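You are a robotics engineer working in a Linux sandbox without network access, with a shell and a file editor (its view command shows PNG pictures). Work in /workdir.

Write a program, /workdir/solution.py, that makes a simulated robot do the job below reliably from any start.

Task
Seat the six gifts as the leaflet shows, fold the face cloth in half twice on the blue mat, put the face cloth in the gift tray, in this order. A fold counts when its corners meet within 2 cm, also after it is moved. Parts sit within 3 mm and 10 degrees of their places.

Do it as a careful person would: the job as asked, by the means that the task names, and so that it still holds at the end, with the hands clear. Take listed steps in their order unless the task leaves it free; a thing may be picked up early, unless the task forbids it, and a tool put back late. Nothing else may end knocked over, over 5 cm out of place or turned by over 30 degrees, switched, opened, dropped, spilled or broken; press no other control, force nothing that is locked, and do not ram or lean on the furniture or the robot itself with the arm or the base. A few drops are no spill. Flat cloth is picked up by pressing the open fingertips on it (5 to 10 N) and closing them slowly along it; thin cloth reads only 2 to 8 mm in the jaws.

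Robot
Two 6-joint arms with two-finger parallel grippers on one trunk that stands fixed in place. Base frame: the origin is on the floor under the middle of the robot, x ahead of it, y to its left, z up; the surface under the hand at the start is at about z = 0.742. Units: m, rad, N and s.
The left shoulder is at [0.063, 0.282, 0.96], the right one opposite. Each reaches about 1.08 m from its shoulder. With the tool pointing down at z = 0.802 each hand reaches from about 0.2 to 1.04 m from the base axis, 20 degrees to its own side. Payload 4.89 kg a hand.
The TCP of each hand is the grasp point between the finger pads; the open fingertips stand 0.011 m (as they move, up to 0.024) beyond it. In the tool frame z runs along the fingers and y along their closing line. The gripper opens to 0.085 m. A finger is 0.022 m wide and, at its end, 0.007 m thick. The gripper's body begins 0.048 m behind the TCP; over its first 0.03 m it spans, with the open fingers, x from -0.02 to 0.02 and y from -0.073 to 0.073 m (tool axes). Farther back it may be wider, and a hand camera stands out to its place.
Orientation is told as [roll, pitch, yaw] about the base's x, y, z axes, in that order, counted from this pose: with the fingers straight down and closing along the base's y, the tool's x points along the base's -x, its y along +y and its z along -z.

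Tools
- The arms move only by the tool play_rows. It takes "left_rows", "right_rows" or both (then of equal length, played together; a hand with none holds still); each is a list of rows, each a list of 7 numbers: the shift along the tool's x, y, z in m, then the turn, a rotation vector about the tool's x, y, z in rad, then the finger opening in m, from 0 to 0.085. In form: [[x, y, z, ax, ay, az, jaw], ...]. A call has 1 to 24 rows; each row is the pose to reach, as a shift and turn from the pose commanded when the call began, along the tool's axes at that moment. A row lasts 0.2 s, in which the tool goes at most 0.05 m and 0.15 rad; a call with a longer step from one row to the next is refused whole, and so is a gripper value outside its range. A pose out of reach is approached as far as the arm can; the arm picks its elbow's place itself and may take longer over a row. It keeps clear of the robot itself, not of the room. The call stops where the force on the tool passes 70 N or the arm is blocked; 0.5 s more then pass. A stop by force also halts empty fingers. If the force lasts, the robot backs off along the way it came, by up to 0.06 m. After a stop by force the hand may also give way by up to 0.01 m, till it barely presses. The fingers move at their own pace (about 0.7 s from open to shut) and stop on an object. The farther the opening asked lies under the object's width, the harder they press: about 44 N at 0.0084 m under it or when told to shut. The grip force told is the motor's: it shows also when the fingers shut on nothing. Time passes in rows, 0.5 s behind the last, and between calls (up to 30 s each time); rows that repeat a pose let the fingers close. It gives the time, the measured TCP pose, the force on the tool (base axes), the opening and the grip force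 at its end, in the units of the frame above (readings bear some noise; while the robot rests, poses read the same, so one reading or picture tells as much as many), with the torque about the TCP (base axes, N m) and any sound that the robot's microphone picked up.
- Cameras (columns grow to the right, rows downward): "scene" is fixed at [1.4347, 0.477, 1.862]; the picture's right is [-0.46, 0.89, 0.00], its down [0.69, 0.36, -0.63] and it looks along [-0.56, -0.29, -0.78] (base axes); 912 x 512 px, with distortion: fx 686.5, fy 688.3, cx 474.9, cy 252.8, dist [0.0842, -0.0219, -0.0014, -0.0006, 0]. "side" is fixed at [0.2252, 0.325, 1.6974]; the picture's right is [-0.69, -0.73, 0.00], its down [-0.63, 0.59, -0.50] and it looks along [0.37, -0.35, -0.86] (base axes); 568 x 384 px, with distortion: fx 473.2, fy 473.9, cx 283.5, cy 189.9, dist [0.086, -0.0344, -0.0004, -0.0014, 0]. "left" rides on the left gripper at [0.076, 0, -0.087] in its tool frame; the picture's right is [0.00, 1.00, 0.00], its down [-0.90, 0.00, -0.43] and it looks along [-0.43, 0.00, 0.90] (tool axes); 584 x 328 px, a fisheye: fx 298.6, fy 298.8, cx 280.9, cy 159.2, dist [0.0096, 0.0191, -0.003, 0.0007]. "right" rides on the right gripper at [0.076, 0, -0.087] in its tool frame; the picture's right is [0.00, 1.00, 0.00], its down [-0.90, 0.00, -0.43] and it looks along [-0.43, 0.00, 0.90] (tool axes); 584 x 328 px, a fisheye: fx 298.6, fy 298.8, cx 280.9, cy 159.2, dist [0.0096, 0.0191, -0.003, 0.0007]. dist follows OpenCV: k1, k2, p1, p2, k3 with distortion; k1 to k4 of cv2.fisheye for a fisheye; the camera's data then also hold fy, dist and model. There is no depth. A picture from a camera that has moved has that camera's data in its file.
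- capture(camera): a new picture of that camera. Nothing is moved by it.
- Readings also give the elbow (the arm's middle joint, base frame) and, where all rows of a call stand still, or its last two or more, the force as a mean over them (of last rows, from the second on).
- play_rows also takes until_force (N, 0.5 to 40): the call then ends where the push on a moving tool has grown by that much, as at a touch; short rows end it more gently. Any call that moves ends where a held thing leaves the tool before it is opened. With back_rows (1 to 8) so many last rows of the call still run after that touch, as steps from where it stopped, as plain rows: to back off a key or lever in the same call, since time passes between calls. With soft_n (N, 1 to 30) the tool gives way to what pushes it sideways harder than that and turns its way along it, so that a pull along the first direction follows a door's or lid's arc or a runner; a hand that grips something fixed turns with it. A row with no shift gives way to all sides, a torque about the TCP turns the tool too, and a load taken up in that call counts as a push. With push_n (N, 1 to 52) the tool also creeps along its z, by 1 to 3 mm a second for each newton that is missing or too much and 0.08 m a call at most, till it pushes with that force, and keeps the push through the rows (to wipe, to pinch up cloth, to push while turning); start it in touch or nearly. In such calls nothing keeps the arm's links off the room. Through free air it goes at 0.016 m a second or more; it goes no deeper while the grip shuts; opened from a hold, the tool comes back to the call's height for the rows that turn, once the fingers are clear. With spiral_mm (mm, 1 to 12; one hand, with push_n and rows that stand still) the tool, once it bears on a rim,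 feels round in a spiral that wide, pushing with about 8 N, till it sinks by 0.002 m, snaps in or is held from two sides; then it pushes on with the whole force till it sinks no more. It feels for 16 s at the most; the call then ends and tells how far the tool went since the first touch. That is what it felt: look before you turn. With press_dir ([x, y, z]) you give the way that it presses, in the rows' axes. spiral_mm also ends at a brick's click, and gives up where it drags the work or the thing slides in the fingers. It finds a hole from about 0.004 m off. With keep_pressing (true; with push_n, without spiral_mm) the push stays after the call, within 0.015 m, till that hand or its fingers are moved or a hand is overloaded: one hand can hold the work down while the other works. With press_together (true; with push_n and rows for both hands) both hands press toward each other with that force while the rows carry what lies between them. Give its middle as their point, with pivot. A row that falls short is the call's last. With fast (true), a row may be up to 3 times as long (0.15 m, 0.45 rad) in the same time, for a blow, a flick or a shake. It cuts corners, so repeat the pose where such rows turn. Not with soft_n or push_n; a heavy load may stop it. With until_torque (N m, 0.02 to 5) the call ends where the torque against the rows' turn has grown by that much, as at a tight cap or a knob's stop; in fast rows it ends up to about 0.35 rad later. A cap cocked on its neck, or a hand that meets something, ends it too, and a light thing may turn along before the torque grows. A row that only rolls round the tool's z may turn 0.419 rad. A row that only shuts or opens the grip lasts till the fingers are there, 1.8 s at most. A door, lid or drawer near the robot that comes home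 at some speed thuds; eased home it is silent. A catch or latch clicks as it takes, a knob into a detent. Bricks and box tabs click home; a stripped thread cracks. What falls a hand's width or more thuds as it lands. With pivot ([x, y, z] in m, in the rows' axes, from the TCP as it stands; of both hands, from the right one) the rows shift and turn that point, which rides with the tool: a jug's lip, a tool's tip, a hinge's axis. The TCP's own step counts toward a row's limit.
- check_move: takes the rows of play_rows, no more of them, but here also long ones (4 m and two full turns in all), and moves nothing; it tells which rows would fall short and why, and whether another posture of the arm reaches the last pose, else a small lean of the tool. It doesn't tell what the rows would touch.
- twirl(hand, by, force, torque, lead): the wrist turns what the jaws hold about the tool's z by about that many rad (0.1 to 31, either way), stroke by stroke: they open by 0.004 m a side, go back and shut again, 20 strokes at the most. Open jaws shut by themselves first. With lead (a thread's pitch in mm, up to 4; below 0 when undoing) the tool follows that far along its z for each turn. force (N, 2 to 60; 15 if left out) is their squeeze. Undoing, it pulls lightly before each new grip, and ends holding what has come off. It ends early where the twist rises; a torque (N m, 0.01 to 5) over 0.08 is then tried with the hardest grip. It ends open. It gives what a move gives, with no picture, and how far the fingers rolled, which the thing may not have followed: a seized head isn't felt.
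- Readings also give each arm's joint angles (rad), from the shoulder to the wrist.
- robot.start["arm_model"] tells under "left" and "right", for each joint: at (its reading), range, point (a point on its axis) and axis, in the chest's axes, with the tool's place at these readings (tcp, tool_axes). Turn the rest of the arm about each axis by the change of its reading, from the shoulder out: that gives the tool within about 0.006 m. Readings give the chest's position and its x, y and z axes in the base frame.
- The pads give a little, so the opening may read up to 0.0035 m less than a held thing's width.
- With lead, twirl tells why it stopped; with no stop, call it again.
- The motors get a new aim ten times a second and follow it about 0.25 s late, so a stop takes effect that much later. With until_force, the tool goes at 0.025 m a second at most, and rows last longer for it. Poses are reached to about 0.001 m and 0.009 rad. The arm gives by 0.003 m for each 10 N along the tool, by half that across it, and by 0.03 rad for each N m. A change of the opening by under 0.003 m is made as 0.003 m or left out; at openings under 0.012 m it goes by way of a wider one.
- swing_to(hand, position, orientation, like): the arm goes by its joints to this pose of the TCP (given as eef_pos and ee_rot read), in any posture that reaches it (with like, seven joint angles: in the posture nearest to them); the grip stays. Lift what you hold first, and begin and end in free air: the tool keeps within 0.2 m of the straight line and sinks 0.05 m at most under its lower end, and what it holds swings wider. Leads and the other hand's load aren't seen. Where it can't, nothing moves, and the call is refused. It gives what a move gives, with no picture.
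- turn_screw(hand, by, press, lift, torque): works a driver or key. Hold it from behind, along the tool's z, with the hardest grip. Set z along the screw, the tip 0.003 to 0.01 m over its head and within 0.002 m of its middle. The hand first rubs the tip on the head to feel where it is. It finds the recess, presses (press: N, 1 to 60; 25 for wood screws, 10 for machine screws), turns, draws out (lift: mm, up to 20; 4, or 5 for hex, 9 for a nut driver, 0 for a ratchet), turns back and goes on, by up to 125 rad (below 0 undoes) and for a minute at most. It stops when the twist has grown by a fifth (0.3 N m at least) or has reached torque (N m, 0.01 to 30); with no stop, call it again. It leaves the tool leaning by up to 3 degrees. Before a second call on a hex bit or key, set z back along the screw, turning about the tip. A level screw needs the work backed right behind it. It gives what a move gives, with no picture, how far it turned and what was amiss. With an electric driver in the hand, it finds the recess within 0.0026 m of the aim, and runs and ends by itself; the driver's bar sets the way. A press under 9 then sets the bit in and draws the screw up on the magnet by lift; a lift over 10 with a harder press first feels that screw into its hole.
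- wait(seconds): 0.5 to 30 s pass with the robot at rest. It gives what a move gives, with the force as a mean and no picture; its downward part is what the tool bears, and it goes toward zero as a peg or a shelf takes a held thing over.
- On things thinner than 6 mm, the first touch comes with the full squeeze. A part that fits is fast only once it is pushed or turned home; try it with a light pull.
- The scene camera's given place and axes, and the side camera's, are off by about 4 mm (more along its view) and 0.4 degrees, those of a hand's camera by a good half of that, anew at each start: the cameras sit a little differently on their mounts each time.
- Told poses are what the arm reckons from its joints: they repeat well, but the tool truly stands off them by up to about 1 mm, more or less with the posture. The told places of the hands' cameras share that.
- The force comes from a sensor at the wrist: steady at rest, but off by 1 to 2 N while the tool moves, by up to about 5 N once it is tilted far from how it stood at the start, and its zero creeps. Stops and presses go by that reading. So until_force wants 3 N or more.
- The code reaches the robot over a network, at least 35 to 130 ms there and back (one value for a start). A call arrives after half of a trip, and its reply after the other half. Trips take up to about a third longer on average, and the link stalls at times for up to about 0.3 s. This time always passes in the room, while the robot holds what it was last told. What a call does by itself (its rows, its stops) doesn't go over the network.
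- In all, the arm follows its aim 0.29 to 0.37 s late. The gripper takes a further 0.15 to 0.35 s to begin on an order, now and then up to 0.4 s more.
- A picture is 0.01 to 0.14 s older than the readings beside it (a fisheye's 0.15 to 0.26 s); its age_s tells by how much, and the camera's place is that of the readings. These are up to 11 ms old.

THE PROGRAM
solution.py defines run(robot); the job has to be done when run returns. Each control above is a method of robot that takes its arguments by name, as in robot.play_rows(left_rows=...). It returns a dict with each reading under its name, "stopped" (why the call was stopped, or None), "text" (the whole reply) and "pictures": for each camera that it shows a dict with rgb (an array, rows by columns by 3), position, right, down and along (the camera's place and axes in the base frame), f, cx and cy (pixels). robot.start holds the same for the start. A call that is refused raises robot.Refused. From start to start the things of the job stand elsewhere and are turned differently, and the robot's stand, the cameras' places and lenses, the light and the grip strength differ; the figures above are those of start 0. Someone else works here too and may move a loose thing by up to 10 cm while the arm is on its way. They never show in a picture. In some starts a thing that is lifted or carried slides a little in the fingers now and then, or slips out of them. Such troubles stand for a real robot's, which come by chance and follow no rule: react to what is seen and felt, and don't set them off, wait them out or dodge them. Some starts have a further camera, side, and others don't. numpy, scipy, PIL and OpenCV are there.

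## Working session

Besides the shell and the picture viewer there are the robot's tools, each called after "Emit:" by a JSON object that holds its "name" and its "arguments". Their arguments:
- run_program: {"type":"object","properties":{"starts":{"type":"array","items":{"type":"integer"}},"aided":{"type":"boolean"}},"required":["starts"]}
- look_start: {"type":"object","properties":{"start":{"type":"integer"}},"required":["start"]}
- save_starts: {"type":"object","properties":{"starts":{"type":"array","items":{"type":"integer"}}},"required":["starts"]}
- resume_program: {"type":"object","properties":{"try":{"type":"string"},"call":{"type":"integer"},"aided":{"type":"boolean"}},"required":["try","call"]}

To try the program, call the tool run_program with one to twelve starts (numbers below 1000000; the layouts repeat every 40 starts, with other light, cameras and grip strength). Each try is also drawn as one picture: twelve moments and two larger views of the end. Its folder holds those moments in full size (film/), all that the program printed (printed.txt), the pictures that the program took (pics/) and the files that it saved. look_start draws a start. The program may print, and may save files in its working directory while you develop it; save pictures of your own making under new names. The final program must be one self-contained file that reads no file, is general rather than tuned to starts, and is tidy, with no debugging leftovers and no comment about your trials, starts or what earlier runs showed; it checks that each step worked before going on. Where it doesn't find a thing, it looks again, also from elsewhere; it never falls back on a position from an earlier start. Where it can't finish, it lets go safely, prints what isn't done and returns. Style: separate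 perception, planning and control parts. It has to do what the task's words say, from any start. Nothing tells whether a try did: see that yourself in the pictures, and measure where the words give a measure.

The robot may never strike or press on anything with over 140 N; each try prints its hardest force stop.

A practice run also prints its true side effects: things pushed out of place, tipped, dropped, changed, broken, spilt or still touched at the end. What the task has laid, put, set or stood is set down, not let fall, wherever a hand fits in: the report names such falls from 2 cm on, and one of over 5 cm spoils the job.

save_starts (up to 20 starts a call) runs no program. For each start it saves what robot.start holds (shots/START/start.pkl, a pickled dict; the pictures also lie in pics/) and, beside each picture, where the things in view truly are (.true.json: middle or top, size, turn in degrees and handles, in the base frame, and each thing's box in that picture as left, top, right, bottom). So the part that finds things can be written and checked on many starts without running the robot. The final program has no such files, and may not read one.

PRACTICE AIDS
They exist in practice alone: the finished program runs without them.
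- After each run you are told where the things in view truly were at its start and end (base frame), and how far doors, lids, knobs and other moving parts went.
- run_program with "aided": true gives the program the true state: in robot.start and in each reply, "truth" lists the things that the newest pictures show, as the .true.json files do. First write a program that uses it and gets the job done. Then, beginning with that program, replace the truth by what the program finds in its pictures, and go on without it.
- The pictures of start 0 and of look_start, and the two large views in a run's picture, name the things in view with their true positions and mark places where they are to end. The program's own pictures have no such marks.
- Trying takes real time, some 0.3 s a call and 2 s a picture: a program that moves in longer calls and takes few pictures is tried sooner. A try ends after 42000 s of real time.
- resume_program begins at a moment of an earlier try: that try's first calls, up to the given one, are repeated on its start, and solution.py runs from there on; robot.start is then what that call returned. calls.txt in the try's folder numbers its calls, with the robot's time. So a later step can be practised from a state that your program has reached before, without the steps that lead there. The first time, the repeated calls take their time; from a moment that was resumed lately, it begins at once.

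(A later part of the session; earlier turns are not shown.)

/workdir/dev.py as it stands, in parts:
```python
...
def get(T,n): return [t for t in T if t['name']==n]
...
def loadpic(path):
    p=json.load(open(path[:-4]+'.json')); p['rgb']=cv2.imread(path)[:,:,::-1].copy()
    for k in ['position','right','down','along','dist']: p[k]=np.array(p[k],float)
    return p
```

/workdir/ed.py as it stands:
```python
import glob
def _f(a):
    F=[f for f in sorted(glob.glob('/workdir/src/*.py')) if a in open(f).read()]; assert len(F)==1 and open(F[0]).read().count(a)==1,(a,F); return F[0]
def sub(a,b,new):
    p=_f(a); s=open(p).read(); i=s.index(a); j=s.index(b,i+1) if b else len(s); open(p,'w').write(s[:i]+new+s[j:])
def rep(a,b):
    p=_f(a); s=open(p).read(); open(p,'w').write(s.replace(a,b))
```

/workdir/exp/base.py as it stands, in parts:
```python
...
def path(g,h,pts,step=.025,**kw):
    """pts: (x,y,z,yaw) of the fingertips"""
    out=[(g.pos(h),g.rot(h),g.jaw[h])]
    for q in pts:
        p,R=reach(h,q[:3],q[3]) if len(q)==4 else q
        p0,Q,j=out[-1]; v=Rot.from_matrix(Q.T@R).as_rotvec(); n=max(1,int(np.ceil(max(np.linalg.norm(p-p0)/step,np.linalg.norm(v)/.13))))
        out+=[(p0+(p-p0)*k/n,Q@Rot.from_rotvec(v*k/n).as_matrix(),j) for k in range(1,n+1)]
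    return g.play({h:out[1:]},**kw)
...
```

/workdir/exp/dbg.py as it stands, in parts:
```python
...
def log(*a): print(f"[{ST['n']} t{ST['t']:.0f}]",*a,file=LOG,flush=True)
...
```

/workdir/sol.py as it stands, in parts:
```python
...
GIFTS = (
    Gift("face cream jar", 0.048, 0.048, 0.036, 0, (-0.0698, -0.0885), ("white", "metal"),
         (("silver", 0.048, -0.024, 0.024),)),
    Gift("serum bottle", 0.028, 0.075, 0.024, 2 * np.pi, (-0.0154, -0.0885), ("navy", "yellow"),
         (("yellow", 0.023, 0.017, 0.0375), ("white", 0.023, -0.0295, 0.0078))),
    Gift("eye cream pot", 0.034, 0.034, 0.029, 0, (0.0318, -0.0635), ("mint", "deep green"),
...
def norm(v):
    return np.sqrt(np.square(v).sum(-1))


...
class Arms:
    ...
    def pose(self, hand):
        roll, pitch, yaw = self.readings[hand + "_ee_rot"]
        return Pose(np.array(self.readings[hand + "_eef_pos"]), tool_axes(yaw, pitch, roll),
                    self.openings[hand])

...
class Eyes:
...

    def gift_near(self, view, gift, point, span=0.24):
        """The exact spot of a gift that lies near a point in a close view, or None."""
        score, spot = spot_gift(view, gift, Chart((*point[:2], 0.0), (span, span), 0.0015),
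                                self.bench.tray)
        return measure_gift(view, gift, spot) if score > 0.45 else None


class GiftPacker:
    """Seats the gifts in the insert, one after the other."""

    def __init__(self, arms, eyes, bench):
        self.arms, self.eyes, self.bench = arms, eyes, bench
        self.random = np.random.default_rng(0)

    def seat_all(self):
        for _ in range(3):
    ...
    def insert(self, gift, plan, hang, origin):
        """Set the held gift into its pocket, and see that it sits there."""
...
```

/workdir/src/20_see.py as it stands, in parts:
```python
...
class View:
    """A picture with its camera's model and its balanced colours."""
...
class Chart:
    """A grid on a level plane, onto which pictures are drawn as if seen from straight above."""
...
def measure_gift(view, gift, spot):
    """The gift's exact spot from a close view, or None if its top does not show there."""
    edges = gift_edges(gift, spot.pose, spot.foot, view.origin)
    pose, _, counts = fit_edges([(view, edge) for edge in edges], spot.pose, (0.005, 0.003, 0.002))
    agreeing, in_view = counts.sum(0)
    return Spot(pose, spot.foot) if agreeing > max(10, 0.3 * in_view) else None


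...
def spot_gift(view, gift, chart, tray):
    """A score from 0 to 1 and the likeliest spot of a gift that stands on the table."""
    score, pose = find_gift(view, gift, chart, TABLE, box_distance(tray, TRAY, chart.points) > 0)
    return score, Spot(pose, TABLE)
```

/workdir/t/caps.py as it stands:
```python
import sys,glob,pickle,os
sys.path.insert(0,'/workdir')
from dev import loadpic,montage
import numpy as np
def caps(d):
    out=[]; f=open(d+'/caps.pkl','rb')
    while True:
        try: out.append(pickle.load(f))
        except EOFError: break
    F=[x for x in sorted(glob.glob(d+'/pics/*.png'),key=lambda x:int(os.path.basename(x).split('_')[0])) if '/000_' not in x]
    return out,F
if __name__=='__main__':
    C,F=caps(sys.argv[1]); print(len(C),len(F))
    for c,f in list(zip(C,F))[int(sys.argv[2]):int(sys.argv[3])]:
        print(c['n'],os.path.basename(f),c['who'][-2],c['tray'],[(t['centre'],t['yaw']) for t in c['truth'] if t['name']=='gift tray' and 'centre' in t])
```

View /workdir/v/m0.png

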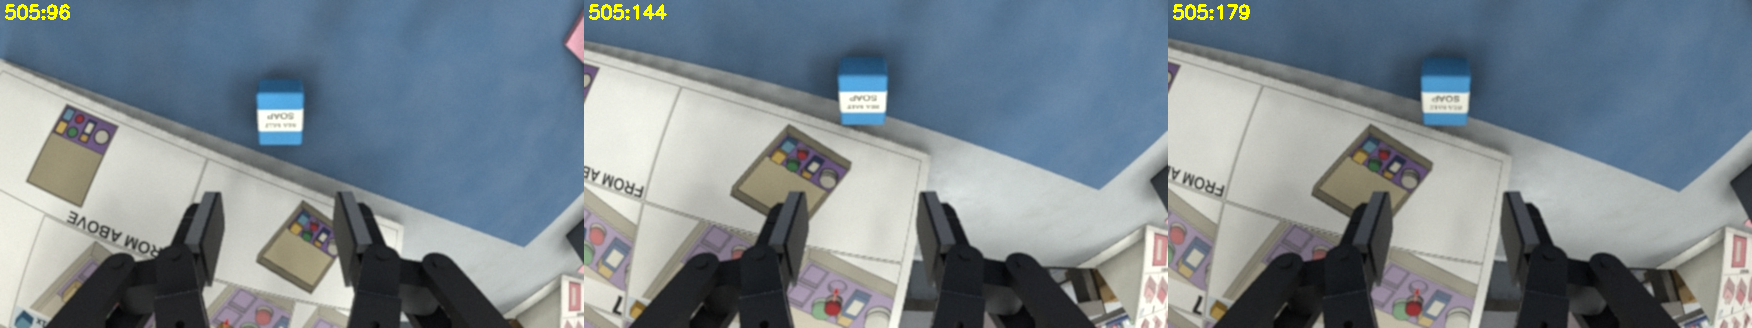

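```bash
cd /workdir && cat > t/gn.py <<'EOF'
import sys; sys.path.insert(0,'/workdir/t')
from caps import *; from sol import *
np.set_printoptions(precision=4,suppress=True)
C,F=caps('runs/063_start505'); bal={}; g=GIFTS[5]
for c,f in list(zip(C,F)):
    if c['n']>230: break
    v=View(loadpic(f),bal.get(c['cam']),c['mount'],c['width']); bal[c['cam']]=v.balance
    if c['n'] in (96,144,179,224):
        T=min((t for t in c['truth'] if t['name']=='guest soap'),key=lambda t:t['centre'][1]); p=np.array(T['centre'])
        s,spot=spot_gift(v,g,Chart((*p[:2],0),(.24,.24),.0015),c['tray']); m=measure_gift(v,g,spot)
        print(c['n'],s,spot.pose,m and m.pose,p,np.radians(T['yaw'])%np.pi)
EOF
python t/gn.py; cat src/22_see_lie.py; python cl.py 063 | cut -c1-1500
```

```text
96 0.7444801330566406 [ 0.707  -0.3615  0.32  ] [ 0.7067 -0.3628  0.3251] [ 0.707 -0.363  0.754] 0.3316125578789224
144 0.43526461720466614 [ 0.7965 -0.393   0.2   ] [ 0.7975 -0.3954  0.2613] [ 0.798 -0.396  0.754] 0.2617993877991496
179 0.4386608302593231 [ 0.7965 -0.3915  0.2   ] [ 0.7976 -0.3952  0.2578] [ 0.798 -0.396  0.754] 0.2617993877991496
224 0.44018298387527466 [ 0.7965 -0.3915  0.2   ] [ 0.7972 -0.3947  0.2624] [ 0.798 -0.396  0.754] 0.2617993877991496
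# Points on a gift's surface with their normals, their colours and whether they are on its lid, and
# points on its edges with the edge's way and the normals of the two faces that meet there.
Skin = namedtuple("Skin", "points normals colours lid edges ways faces")
QUARTER_TURNS = Rotation.create_group("O").as_matrix().round()


def gift_size(gift):
    return np.array([gift.width, gift.length, gift.height])


def gift_skin(gift):
    spacing, top, seam = np.cbrt(gift_size(gift).prod()) / 6, gift.height / 2, 0.13 * gift.height
    outline = top_outline(gift) if gift.period else top_outline(gift)[::2]
    rim, outward = along_outline(outline, spacing)
    grid = Chart(np.zeros(3), gift_size(gift)[:2], spacing).points.reshape(-1, 2)
    face = grid[(((grid[:, None] - rim) * outward).sum(-1) < -0.001).all(1)]
    outward, levels = at_height(outward), np.linspace(-0.8, 0.8, 5) * top
    points = np.vstack([at_height(face, top), at_height(face, -top)] + [at_height(rim, z) for z in levels])
    normals = np.vstack([[UP] * len(face), [-UP] * len(face)] + [outward] * len(levels))
    edges = [(at_height(point, z), np.cross(UP, out), (out, out if z == seam else np.sign(z) * UP))
             for z in (top, -top, seam)[:2 if gift.period else 3] for point, out in zip(rim, outward)]
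    if gift.period:
        edges += [(at_height(corner, z), UP, at_height(np.diag(np.sign(corner)))) for corner in outline for z in levels]
    edges, ways, faces = map(np.array, zip(*edges))
    _, cap_width, cap_start, _ = gift.bands[0]
    lid = np.int8(points[:, 1] > cap_start if gift.period else points[:, 2] > seam)
    colours = np.array(gift.coat, object)[lid]
    for colour, width, start, end in gift.bands:
        inside = (np.abs(face[:, 0]) < width / 2) & (face[:, 1] > start) & (face[:, 1] < end)
        colours[:len(face)][inside & (colour in ("white", "silver"))] = colour
    for spots in (points, edges):
        spots[spots[:, 1] > cap_start, 0] *= cap_width / gift.width
    return Skin(points, normals, colours, lid, edges, ways, faces)


class Sighting:
    """What one view shows of a gift's colours and of edges, drawn on a chart."""

    HEIGHT = TABLE + 0.03

    def __init__(self, view, chart, skin):
        self.chart, self.skin, self.origin = chart, skin, view.origin
        names, self.layer_of = np.unique(skin.colours, return_inverse=True)
        layers = chart.draw(view, [*names, "seen", "mat", "white"], self.HEIGHT)
        self.seen = cv2.erode(layers["seen"], np.ones((3, 3)))
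        self.colours = {name: 0.4 * layers[name] if name == "metal"
                        else self._standing_out(layers[name] * (1 - layers["mat"])) for name in names}
        self.plain = cv2.GaussianBlur(layers["white"], (0, 0), 0.008 / chart.cell)
        self.layers = np.array([cv2.GaussianBlur(self.colours[name], (0, 0), 1.0) for name in names])
        logs = sample(np.log(view.rgb + 12), view.project(at_height(chart.points, self.HEIGHT)))
        across, down = (ndimage.gaussian_filter(logs, (0.8, 0.8, 0), order) for order in ((0, 1, 0), (1, 0, 0)))
        grain = ((across + 1j * down) ** 2).mean(-1)
        self.grain = self.seen * grain / (np.abs(grain) + 0.025 ** 2)

    def _standing_out(self, mask):
        """A colour counts the less, the more of it lies around."""
        size = (2 * int(0.05 / self.chart.cell) + 1,) * 2
        around = cv2.blur(mask, size) / (cv2.blur(self.seen, size) + 0.01)
        return mask * np.clip(1.5 - 2 * around, 0, 1)

    def hints(self, gift):
        """Where the gift may be: at its colours or, if it has none, where edges run all ways."""
        if "metal" not in gift.coat:
            return sum(self.colours[colour] for colour in gift.coat if colour != "white")
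        edges, straight = (ndimage.gaussian_filter(image, 0.012 / self.chart.cell)
                           for image in (np.abs(self.grain), self.grain ** 2 / (np.abs(self.grain) + 1e-9)))
        return (edges - np.abs(straight)) * self.plain

    def _cells(self, centres, axes, points):
        rays = (centres - self.origin)[:, None] + points @ axes.transpose(0, 2, 1)
        rays /= rays[..., 2:]
        return self.chart.index(self.origin[:2] + rays[..., :2] * (self.HEIGHT - self.origin[2])), rays

    def rate(self, centres, axes):
        """For many lies of the gift: how well its colours, that of its lid and its edges agree."""
        skin = self.skin
        toward = unit(np.einsum("ni,nij->nj", self.origin - centres, axes))
        facing = np.maximum(toward @ skin.normals.T - 0.07, 0)
        cells, _ = self._cells(centres, axes, skin.points)
        agreeing = self.layers[(self.layer_of, *cells)] * facing
        cells, rays = self._cells(centres, axes, skin.edges)
        ways = skin.ways @ axes.transpose(0, 2, 1)
        ways = (ways - ways[..., 2:] * rays)[..., :2] @ (np.array([1, 1j]) * np.exp(-1j * self.chart.pose[2]))
        shown = np.abs(ways) * np.clip(10 * np.einsum("ni,kfi->nkf", toward, skin.faces).max(-1) - 0.5, 0, 1)
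        edged = -(self.grain[cells] * np.conj(ways) / (ways + 1e-9)).real
        return (agreeing.sum(1) / facing.sum(1), agreeing @ skin.lid / (facing @ skin.lid + 1),
                (edged * shown).sum(1) / shown.sum(1))


def find_lie(views, gift, chart, ground, allowed):
    """A score from 0 to 1 and the lie of a gift on a chart, however it has fallen.

    Many guesses each climb toward a better score, and the worse ones are dropped by and by.
    """
    skin, random = gift_skin(gift), np.random.default_rng(0)
    sightings = [Sighting(view, chart, skin) for view in views]
    votes = ndimage.gaussian_filter(sum(sighting.hints(gift) for sighting in sightings), 0.008 / chart.cell)
    votes = np.float64(allowed * votes + 1e-6) / np.max(allowed * votes + 1e-6)

    def rated(centres, axes):
        spots = skin.edges[::2] @ axes.transpose(0, 2, 1)
        low, high = (ground[(slice(None), *chart.index(centres[:, None] + spots))] - spots[..., 2]).max(-1)
        centres[:, 2] = np.clip(centres[:, 2], low - 0.001, high + 0.001)
        coloured, lidded, edged = np.mean([sighting.rate(centres, axes) for sighting in sightings], 0)
        if "metal" in gift.coat:
            scores = (0.25 * coloured + 0.75 * edged) * np.minimum(1.1 * votes[chart.index(centres)], 1)
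        else:
            scores = 0.6 * np.minimum(coloured, 4 * lidded) + 0.4 * edged
        return scores * allowed[chart.index(centres)] + 0.01 * axes[:, 2, 2], centres, axes

    def guesses(count):
        places = random.choice(chart.points.reshape(-1, 2), count, p=votes.ravel() ** 3 / (votes ** 3).sum())
        spins = spin(random.uniform(0, 2 * np.pi, count))
        return at_height(places, TABLE + random.uniform(0, 0.08, count)), spins @ random.choice(QUARTER_TURNS, count)

    scores, centres, axes = map(np.concatenate, zip(*(rated(*guesses(1000)) for _ in range(8))))
    for kept, step in zip(np.geomspace(500, 8, 36).astype(int), np.geomspace(0.004, 0.0004, 36)):
        parents = np.argsort(-scores)[:kept].repeat(1000 // kept)
        steps = step * random.lognormal(0, 0.6, (len(parents), 1)) * (np.diff(parents, prepend=-1) == 0)[:, None]
        shifts, turns = random.normal(size=(2, len(parents), 3)) * steps
        tried = Rotation.from_rotvec(turns / 0.02).as_matrix() @ axes[parents]
        flipped = steps[:, 0] > 2 * step
        tried[flipped], shifts[flipped] = axes[parents[flipped]] @ random.choice(QUARTER_TURNS, flipped.sum()), 0
        scores, centres, axes = rated(centres[parents] + shifts, tried)
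        best = scores.reshape(kept, -1).argmax(1) + np.arange(kept) * (1000 // kept)
        scores, centres, axes = scores[best], centres[best], axes[best]
    return scores.max(), Lie(centres[scores.argmax()], levelled(gift, axes[scores.argmax()]))


def levelled(gift, axes):
    """A gift's axes, made level if it about rests on a face; a round gift's x axis is always level."""
    if not gift.period:
        axes = axes @ spin(heading(axes[2]) + np.pi / 2)
    k = np.abs(axes[2]).argmax()
    tilt = np.cross(axes[:, k] * np.sign(axes[2, k]), UP)
    return Rotation.from_rotvec(tilt).as_matrix() @ axes if norm(tilt) < 0.1 else axes


428:  .25p .50pp .86gg .97u27ss 1.gg 1.u15ss 1.u11
  [210] sl 0.0 0.0ss .54 F1m[15 -6] F1s[12 -14] g15s .28 n
    [253] F2 u [0 14 16 4] v [0 -12 -18 -10] z [3 9 14 20] S24.2 g16s .26 n
    [278] END u [0 17 22 13] v [0 -11 -17 -5] z [7 9 13 19] S28.0 top err [1 1] outer err [0 -6]  <280 its corners lie 28 mm apart> .28p .28p .51pp .61pg .51pg .81gg 1.u7
  [384] sl 0.15 0.0ss .53 F1m[14 6] F1s[17 -3] g17s .27 n
    [429] F2 u [0 17 13 4] v [0 -4 -2 -8] z [3 5 13 22] S17.3 g17s .25 n
    [453] END u [0 19 16 4] v [0 -2 2 1] z [7 7 14 23] S19.0 g17
  DONE 0.25 0.781 margin -14
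   real 2511
435:  .29p .44pp .42pp .49pg <216 slip> .96gg 1.u7
  [242] sl 0.0 0.0ss .52 F1m[14 2] F1s[8 -7] n F1s[11 -5] g13s .28 n
    [295] F2 u [0 11 10 -4] v [0 -4 -7 -3] z [3 10 16 21] S14.9 g16s .26 n
    [321] END u [0 11 11 -5] v [0 -2 -3 3] z [9 12 18 25] S17.1 top err [1 0] outer err [2 -6]  <323 its corners lie 18 mm apart> .28p .30p .32p .55pp 1.u6
  [386] sl 0.0 0.0ss .54 F1m[13 7] n F1m[11 1] F1s[12 -6] n F1s[10 -4] g12s .27 n
    [455] F2 u [0 9 8 -4] v [0 -1 -4 -5] z [3 11 16 22] S13.4 n
    [466] F2 u [0 13 11 -1] v [0 -4 -8 -8] z [3 11 16 22] S14.3 g15s .27 n
    [494] END u [0 12 15 -1] v [0 -3 -8 1] z [8 12 17 24] S17.9 g14
  DONE 0.27 0.779 margin -16
   real 2488
489:  .24p .46pp .60pp .98gg .90gg .70gg .79gg 1.u4
  [243] sl 0.0 0.0ss .53 F1m[15 -2] F1s[11 -4] n F1s[10 -4] g15s .28 n
    [302] F2 u [0 10 15 -1] v [0 -3 -11 -6] z [5 10 17 24] S18.0 g17s .26 n
    [328] END u [0 8 7 -7] v [0 -1 -1 3] z [7 12 20 25] S15.5 g15
  DONE 0.25 0.782 margin -14
   real 1805
490:  .24p .64 <131 the fingers did not get the face cloth [(0.0039,> .59pp 1.u24ss 1.u5
  [172] sl 0.15 0.0ss .53 F1m[17 7] n F1m[11 1] F1s[9 -8] n F1s[7 -3] g11s .27 n
    [236] F2 u [0 7 8 -6] v [0 -2 -3 -2] z [5 11 16 23] S14.1 n
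    [246] F2 u [0 8 14 3] v [0 -2 -9 -8] z [5 11 14 23] S16.4 g14s .26 n
    [271] END u [0 8 6 -7] v [0 0 3 4] z [7 12 17 26] S16.0 g14
  DONE 0.26 0.78 margin -8
   real 1303
492:  .24p .49pp 1.u9
  [185] sl 0.15 0.0ss .52 F1m[14 1] F1s[14 -10] n F1s[15 -3] g14s .27 n
    [241] F2 u [0 15 12 3] v [0 -5 -2 0] z [3 7 16 26] S15.5 g14s .26 n
    [265] END u [0 7 7 -1] v [0 5 10 9] z [8 12 17 25] S12.2 g9
  DONE 0.25 0.782 margin -10
   real 1127
494:  .24p .54pp .74g .64pp .85gg 1.u6
  [191] sl 0.0 0.0ss .53 F1m[8 4] F1s[9 -4] g12s .28 n
    [235] F2 u [0 9 10 -5] v [0 -1 -1 0] z [3 9 15 22] S15.8 g17s .25 n
    [260] END u [0 11 13 -2] v [0 1 0 1] z [7 11 18 25] S15.3 g15
  DONE 0.25 0.781 margin -14
   real 1453
501:  .24p .58p .52p .52p .39pp .44pp .61pg .99u24ss .99gg 1.u21ss 1.u9
  [373] sl 0.15 0.0ss .53 F1m[12 2] F1s[8 -1] n F1s[6 1] g11s .28 n
    [429] F2 u [0 7 11 -6] v [0 3 5 3] z [3 8 13 24] S17.1 n
    [439] F2 u [0 7 12 1] v [0 2 4 -7] z [3 8 13 24] S15.6 g18s .26 n
    [464] END u [0 10 10 -4] v [0 3 9 6] z [7 11 15 27] S14.1 top err [1 6] outer err [2 3]  g13
  DONE 0.26 0.789 margin -8
   real 2204
502:  .24p .64p .43pp .50p .52pp <176 slip> .46pp .32p .61g .58g .43g .46pg .49pg .70pg .90gg 1.u8ss .99u26gg 1.u6
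  [371] sl 0.6 0.6ss .54 F1m[9 5] F1s[9 -7] n F1s[8 2] g11s .28 n
    [428] F2 u [0 7 9 -7] v [0 7 3 2] z [3 12 17 23] S16.0 g17s .25 n
    [454] END u [0 7 8 -12] v [0 6 8 10] z [7 15 21 26] S20.2 <456 its corners lie 19 mm apart> .28p <470 slip> .27p .51p .67pp 1.u7
  [522] sl 0.9 0.6ss .53 F1m[11 5] F1s[6 -6] n F1s[7 2] g13s .27 n
    [579] F2 u [0 7 -1 -13] v [0 7 6 5] z [3 12 16 21] S20.1 n
    [590] F2 u [0 9 7 -2] v [0 5 0 -2] z [3 11 16 21] S13.0 g12s .25 n
    [615] END u [0 8 0 -11] v [0 8 13 16] z [7 13 17 22] S20.1 top err [-1 0] outer err [-1 -6]  <617 its corners lie 20 mm apart> .27p .29p .36p .53pp .88gg 1.u20g .55pp .50g .49p .40pg .51pg .81g .54p .36pg .99u13ss 1.u8ss 1.u5
  [874] sl 0.45 0.6ss .54 F1m[14 15] n F1m[15 8] F1s[13 1] g13s .28 n
    [931] F2 u [0 13 14 -1] v [0 1 0 -7] z [5 10 17 23] S16.5 <931 its corners lie 18 mm apart> .29p .51pp .46pp .35p .45pp .50p .60pp .91gg .72pg .40p .38pp .83gg .87gg 1.u12ss 1.u6
  [1162] sl 0.6 0.6ss .54 F1m[11 1] F1s[12 0] g14s .27 n
    [1207] F2 u [0 10 8 -4] v [0 -1 0 -1] z [3 9 14 25] S14.0 g15s .25 n
    [1233] END u [0 10 4 -8] v [0 4 12 15] z [10 16 21 25] S21.1 top err [-1 1] outer err [-8 2]  <1235 its corners lie 21 mm apart> .28p .29p .33p .44p .49pp .61pg .67p .64pp .56p <1370 slip> .39pp <1388 slip> .29p <1404 slip> .53pp .52pg .85gg .85gg 1.u13
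  [1482] sl 0.6 0.6ss .52 F1m[16 -5] n F1m[15 12] n F1m[12 -4] n F1m[16 5] F1s[12 -11] n F1s[9 -6] g13s .26 n
    [1570] F2 u [0 10 9 0] v [0 -3 0 -3] z [3 9 15 27] S10.8 g12s .25 n
    [1596] END u [0 5 5 -2] v [0 2 9 6] z [7 13 18 24] S10.3 g8
  DONE 0.26 0.779 margin -14
   real 10554
505: 
509:  .27p .56pp .84gg 1.u21ss 1.u6
  [176] sl 0.0 0.0ss .53 F1m[10 2] F1s[12 3] g13s .27 n
    [224] F2 u [0 12 10 -6] v [0 3 2 3] z [3 7 15 20] S18.0 <224 its corners lie 18 mm apart> .28p .38pg .45pg .92u17ss .99u19ss 1.u6
  [312] sl 0.0 0.0ss .54 F1m[12 5] F1s[12 2] g12s .28 n
    [360] F2 u [0 9 9 -6] v [0 3 4 0] z [3 8 14 22] S15.5 g17s .25 n
    [387] END u [0 13 14 2] v [0 6 7 6] z [9 9 17 31] S15.6 g12
  DONE 0.26 0.78 margin -14
   real 2066
515:  .29p .45pp .48pg .97gg 1.u6
  [280] sl 0.0 0.0ss .54 F1m[15 7] n F1m[11 -2] F1s[10 -2] g11s .28 n
    [339] F2 u [0 7 11 -1] v [0 -2 3 4] z [3 8 13 26] S12.0 n
    [350] F2 u [0 6 9 -3] v [0 -4 -1 0] z [3 6 11 28] S12.2 g13s .25 n
    [378] END u [0 2 14 1] v [0 3 6 7] z [7 12 14 29] S15.7 g12
  DONE 0.25 0.782 margin -15
   real 1766
517:  .26p .54pp .83gg 1.u7
  [242] sl 0.0 0.0ss .54 F1m[9 2] F1s[13 -1] g14s .27 n
    [288] F2 u [0 12 9 -6] v [0 -2 0 0] z [3 8 14 24] S18.0 <288 its corners lie 19 mm apart> .28p .53pp .71gg 1.u11ss 1.u7
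  [358] sl 0.0 0.0ss .54 F1m[11 2] F1s[14 -3] g14s .28 n
    [404] F2 u [0 13 11 -3] v [0 -2 3 1] z [3 8 13 24] S16.3 n
    [414] F2 u [0 13 11 -1] v [0 -2 4 -3] z [3 8 13 25] S14.0 g17s .25 n
    [439] END u [0 11 10 -2] v [0 3 9 4] z [7 11 18 27] S13.6 g13
  DONE 0.26 0.784 margin -16
   real 2074
```

```bash
cd /workdir && python - <<'EOF'
from ed import *
sub("    def gift_near(self","class GiftPacker",'''    def gift_near(self, view, gift, point):
        """The exact spot of a gift near a point in a close view, or None; at the point a faint match will do."""
        score, spot = spot_gift(view, gift, Chart((*point[:2], 0.0), (0.24, 0.24), 0.0015), self.bench.tray)
        least = 0.22 if norm(spot.pose[:2] - point[:2]) < 0.008 else 0.45
        return measure_gift(view, gift, spot) if score > least else None


''')
EOF
grep -n "gift_near" src/*; cat > t/end3.py <<'EOF'
import glob,re,numpy as np,sys
for f in sorted(sum((glob.glob('/workdir/runs/%s_*/log.txt'%r) for r in sys.argv[1:]),[])):
    L=[l for l in open(f) if ' END u' in l]
    if not L: continue
    u,v,z=[np.array(x.split(),float) for x in re.findall(r' [uvz] \[(.*?)\]',L[-1])]
    P=np.stack([u,v,z],1); D=np.linalg.norm(P[:,None]-P,axis=2); H=np.linalg.norm(P[:,None,:2]-P[:,:2],axis=2)
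    print(f[-11:-8],'h%.0f 3d%.0f mir%.0f z%.0f'%(H.max(),D.max(),max(D[0,1],D[1,2],D[2,3],D[0,3]),np.ptp(z)),end=' | ')
EOF
python t/end3.py 059 060 063; echo
```

```text
src/60_control.py:446:    def gift_near(self, view, gift, point):
src/60_control.py:560:            spot = self.eyes.gift_near(self.eyes.view(plan.hand), gift, expected.pose)
422 h18 3d22 mir22 z20 | 423 h16 3d21 mir19 z18 | 424 h12 3d19 mir19 z18 | 425 h16 3d19 mir18 z18 | 430 h16 3d20 mir20 z20 | 431 h16 3d20 mir20 z17 | 432 h17 3d23 mir22 z19 | 433 h16 3d22 mir22 z19 | 445 h13 3d19 mir19 z16 | 453 h14 3d18 mir18 z18 | 456 h18 3d20 mir19 z17 | 458 h18 3d26 mir26 z22 | 426 h16 3d24 mir24 z20 | 427 h13 3d19 mir19 z18 | 428 h18 3d20 mir19 z16 | 429 h16 3d24 mir19 z19 | 434 h16 3d21 mir19 z18 | 436 h18 3d22 mir19 z17 | 437 h17 3d21 mir21 z17 | 438 h16 3d19 mir19 z18 | 439 h15 3d19 mir19 z19 | 462 h13 3d22 mir21 z20 | 485 h12 3d18 mir18 z16 | 428 h19 3d22 mir19 z16 | 435 h18 3d20 mir20 z16 | 489 h16 3d20 mir20 z18 | 490 h16 3d21 mir21 z19 | 492 h12 3d19 mir19 z17 | 494 h15 3d19 mir18 z18 | 501 h14 3d21 mir21 z20 | 502 h10 3d18 mir18 z17 | 509 h16 3d25 mir23 z22 | 515 h15 3d23 mir23 z22 | 517 h13 3d21 mir20 z20 | 
```

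```bash
cd /workdir && ls && wc -l src/*.py && awk 'length>120{print FILENAME": "FNR}' src/*.py; cat build.py
```

```text
build.py
cl.py
cv.py
cz.py
dev.py
ed.py
exp
gl.py
k.sh
lg.sh
montage.py
pics
pv.py
res.py
runs
shots
sol.py
sol_old.py
solution.py
sq.py
src
src_old2
src_old3
src_old4
src_old5
src_old6
src_old7
src_old8
start0
t
v
    75 src/00_head.py
    90 src/10_geometry.py
   405 src/20_see.py
   138 src/22_see_lie.py
   197 src/25_see_cloth.py
   466 src/40_plan.py
   422 src/45_plan_cloth.py
   652 src/60_control.py
   222 src/65_control_cloth.py
    21 src/90_run.py
  2688 total
import glob,sys
s=''.join(open(f).read() for f in sorted(glob.glob('/workdir/src/*.py')))
open('/workdir/sol.py','w').write(s)
if len(sys.argv)>1:
    open('/workdir/solution.py','w').write(s+''.join('\n'+open(f).read() for f in sys.argv[1:] if f!='final'))
```

```bash
cd /workdir; cat src/00_head.py src/90_run.py
```

```text
"""Pack the face care gift tray: seat six gifts, fold the face cloth twice, lay it in the tray.

The file has five parts: the things of the job, geometry, perception, planning and control.
Lengths are in metres, angles in radians, and a flat pose is (x, y, yaw) in the base frame.
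"""
import itertools
import time
from collections import namedtuple
from contextlib import suppress
from functools import partial

import cv2
import numpy as np
from scipy import ndimage
from scipy.optimize import least_squares
from scipy.signal import find_peaks
from scipy.spatial.transform import Rotation

# ======================================================================================
# The things of the job
# ======================================================================================

HANDS = ("left", "right")
TABLE = 0.742
MAT = np.array([0.744, 0.456])

# The leaflet is an A3 sheet on a stand that leans back from the mat.
LEAFLET_WIDTH, LEAFLET_DEPTH, LEAFLET_HEIGHT = 0.42, 0.14, 0.263

# In the tray's frame y points from the insert to the compartment for the cloth.
TRAY = np.array([0.21, 0.29])
TRAY_RIM = TABLE + 0.035
TRAY_FLOOR = TABLE + 0.004
INSERT_TOP = TABLE + 0.034
POCKET_FLOOR = TABLE + 0.024
INSERT = (-0.1014, 0.1014, -0.1416, -0.0356)
COMPARTMENT = (-0.099, 0.099, -0.033, 0.139)

# period: the turn after which a gift looks the same again (0 for a round one).
# pocket: its place in the tray's frame, as the leaflet shows it.
# coat: the colours of its body and of its lid or cap.
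# bands: the colours of its top along its length, as (colour, width, from, to).
Gift = namedtuple("Gift", "name width length height period pocket coat bands")
GIFTS = (
    Gift("face cream jar", 0.048, 0.048, 0.036, 0, (-0.0698, -0.0885), ("white", "metal"),
         (("silver", 0.048, -0.024, 0.024),)),
    Gift("serum bottle", 0.028, 0.075, 0.024, 2 * np.pi, (-0.0154, -0.0885), ("navy", "yellow"),
         (("yellow", 0.023, 0.017, 0.0375), ("white", 0.023, -0.0295, 0.0078))),
    Gift("eye cream pot", 0.034, 0.034, 0.029, 0, (0.0318, -0.0635), ("mint", "deep green"),
         (("green", 0.034, -0.017, 0.017),)),
    Gift("lip balm pot", 0.028, 0.028, 0.028, 0, (0.0318, -0.1145), ("white", "red"),
         (("red", 0.028, -0.014, 0.014),)),
    Gift("honey soap", 0.030, 0.040, 0.025, np.pi, (0.0770, -0.0633), ("yellow", "yellow"),
         (("yellow", 0.03, 0.0083, 0.02), ("white", 0.03, -0.0083, 0.0083),
          ("yellow", 0.03, -0.02, -0.0083))),
    Gift("sea salt soap", 0.030, 0.040, 0.025, np.pi, (0.0770, -0.1137), ("azure", "azure"),
         (("azure", 0.03, 0.0083, 0.02), ("white", 0.03, -0.0083, 0.0083),
          ("azure", 0.03, -0.02, -0.0083))),
)
# Where a gift is: its flat pose and the height that it stands on.
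Spot = namedtuple("Spot", "pose foot")
# How a gift lies that may have tipped over: its middle, and its own axes as columns.
Lie = namedtuple("Lie", "centre axes")

CLOTH = 0.25
# Corners have to meet within 2 cm; this leaves room for the error in measuring them.
CORNER_GAP = 0.018
# With the tray's floor under it, the folded cloth stands as high as this many layers.
IN_TRAY = 5


class Unfinished(Exception):
    """A step of the job could not be done."""


def run(robot):
    bench = Bench()
    arms = Arms(robot, bench)
    eyes = Eyes(robot, arms, bench)
    packer, folder = GiftPacker(arms, eyes, bench), ClothFolder(arms, eyes, bench)
    try:
        persist(arms, eyes.survey, 3, "the bench could not be surveyed")
        packer.seat_all()
        folder.pack()
        if not packer.all_seated():
            packer.seat_all()
            folder.pack()
        print("Done: the six gifts are seated, and the face cloth lies folded twice in the tray.")
    except Unfinished as trouble:
        print(f"Stopped: {trouble}.")
        for gift in packer.unseated():
            print(f"Not done: the {gift.name} is not seated.")
        if folder.stowed is None:
            print("Not done: the face cloth does not lie folded twice in the tray.")
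    finally:
        arms.withdraw()
```

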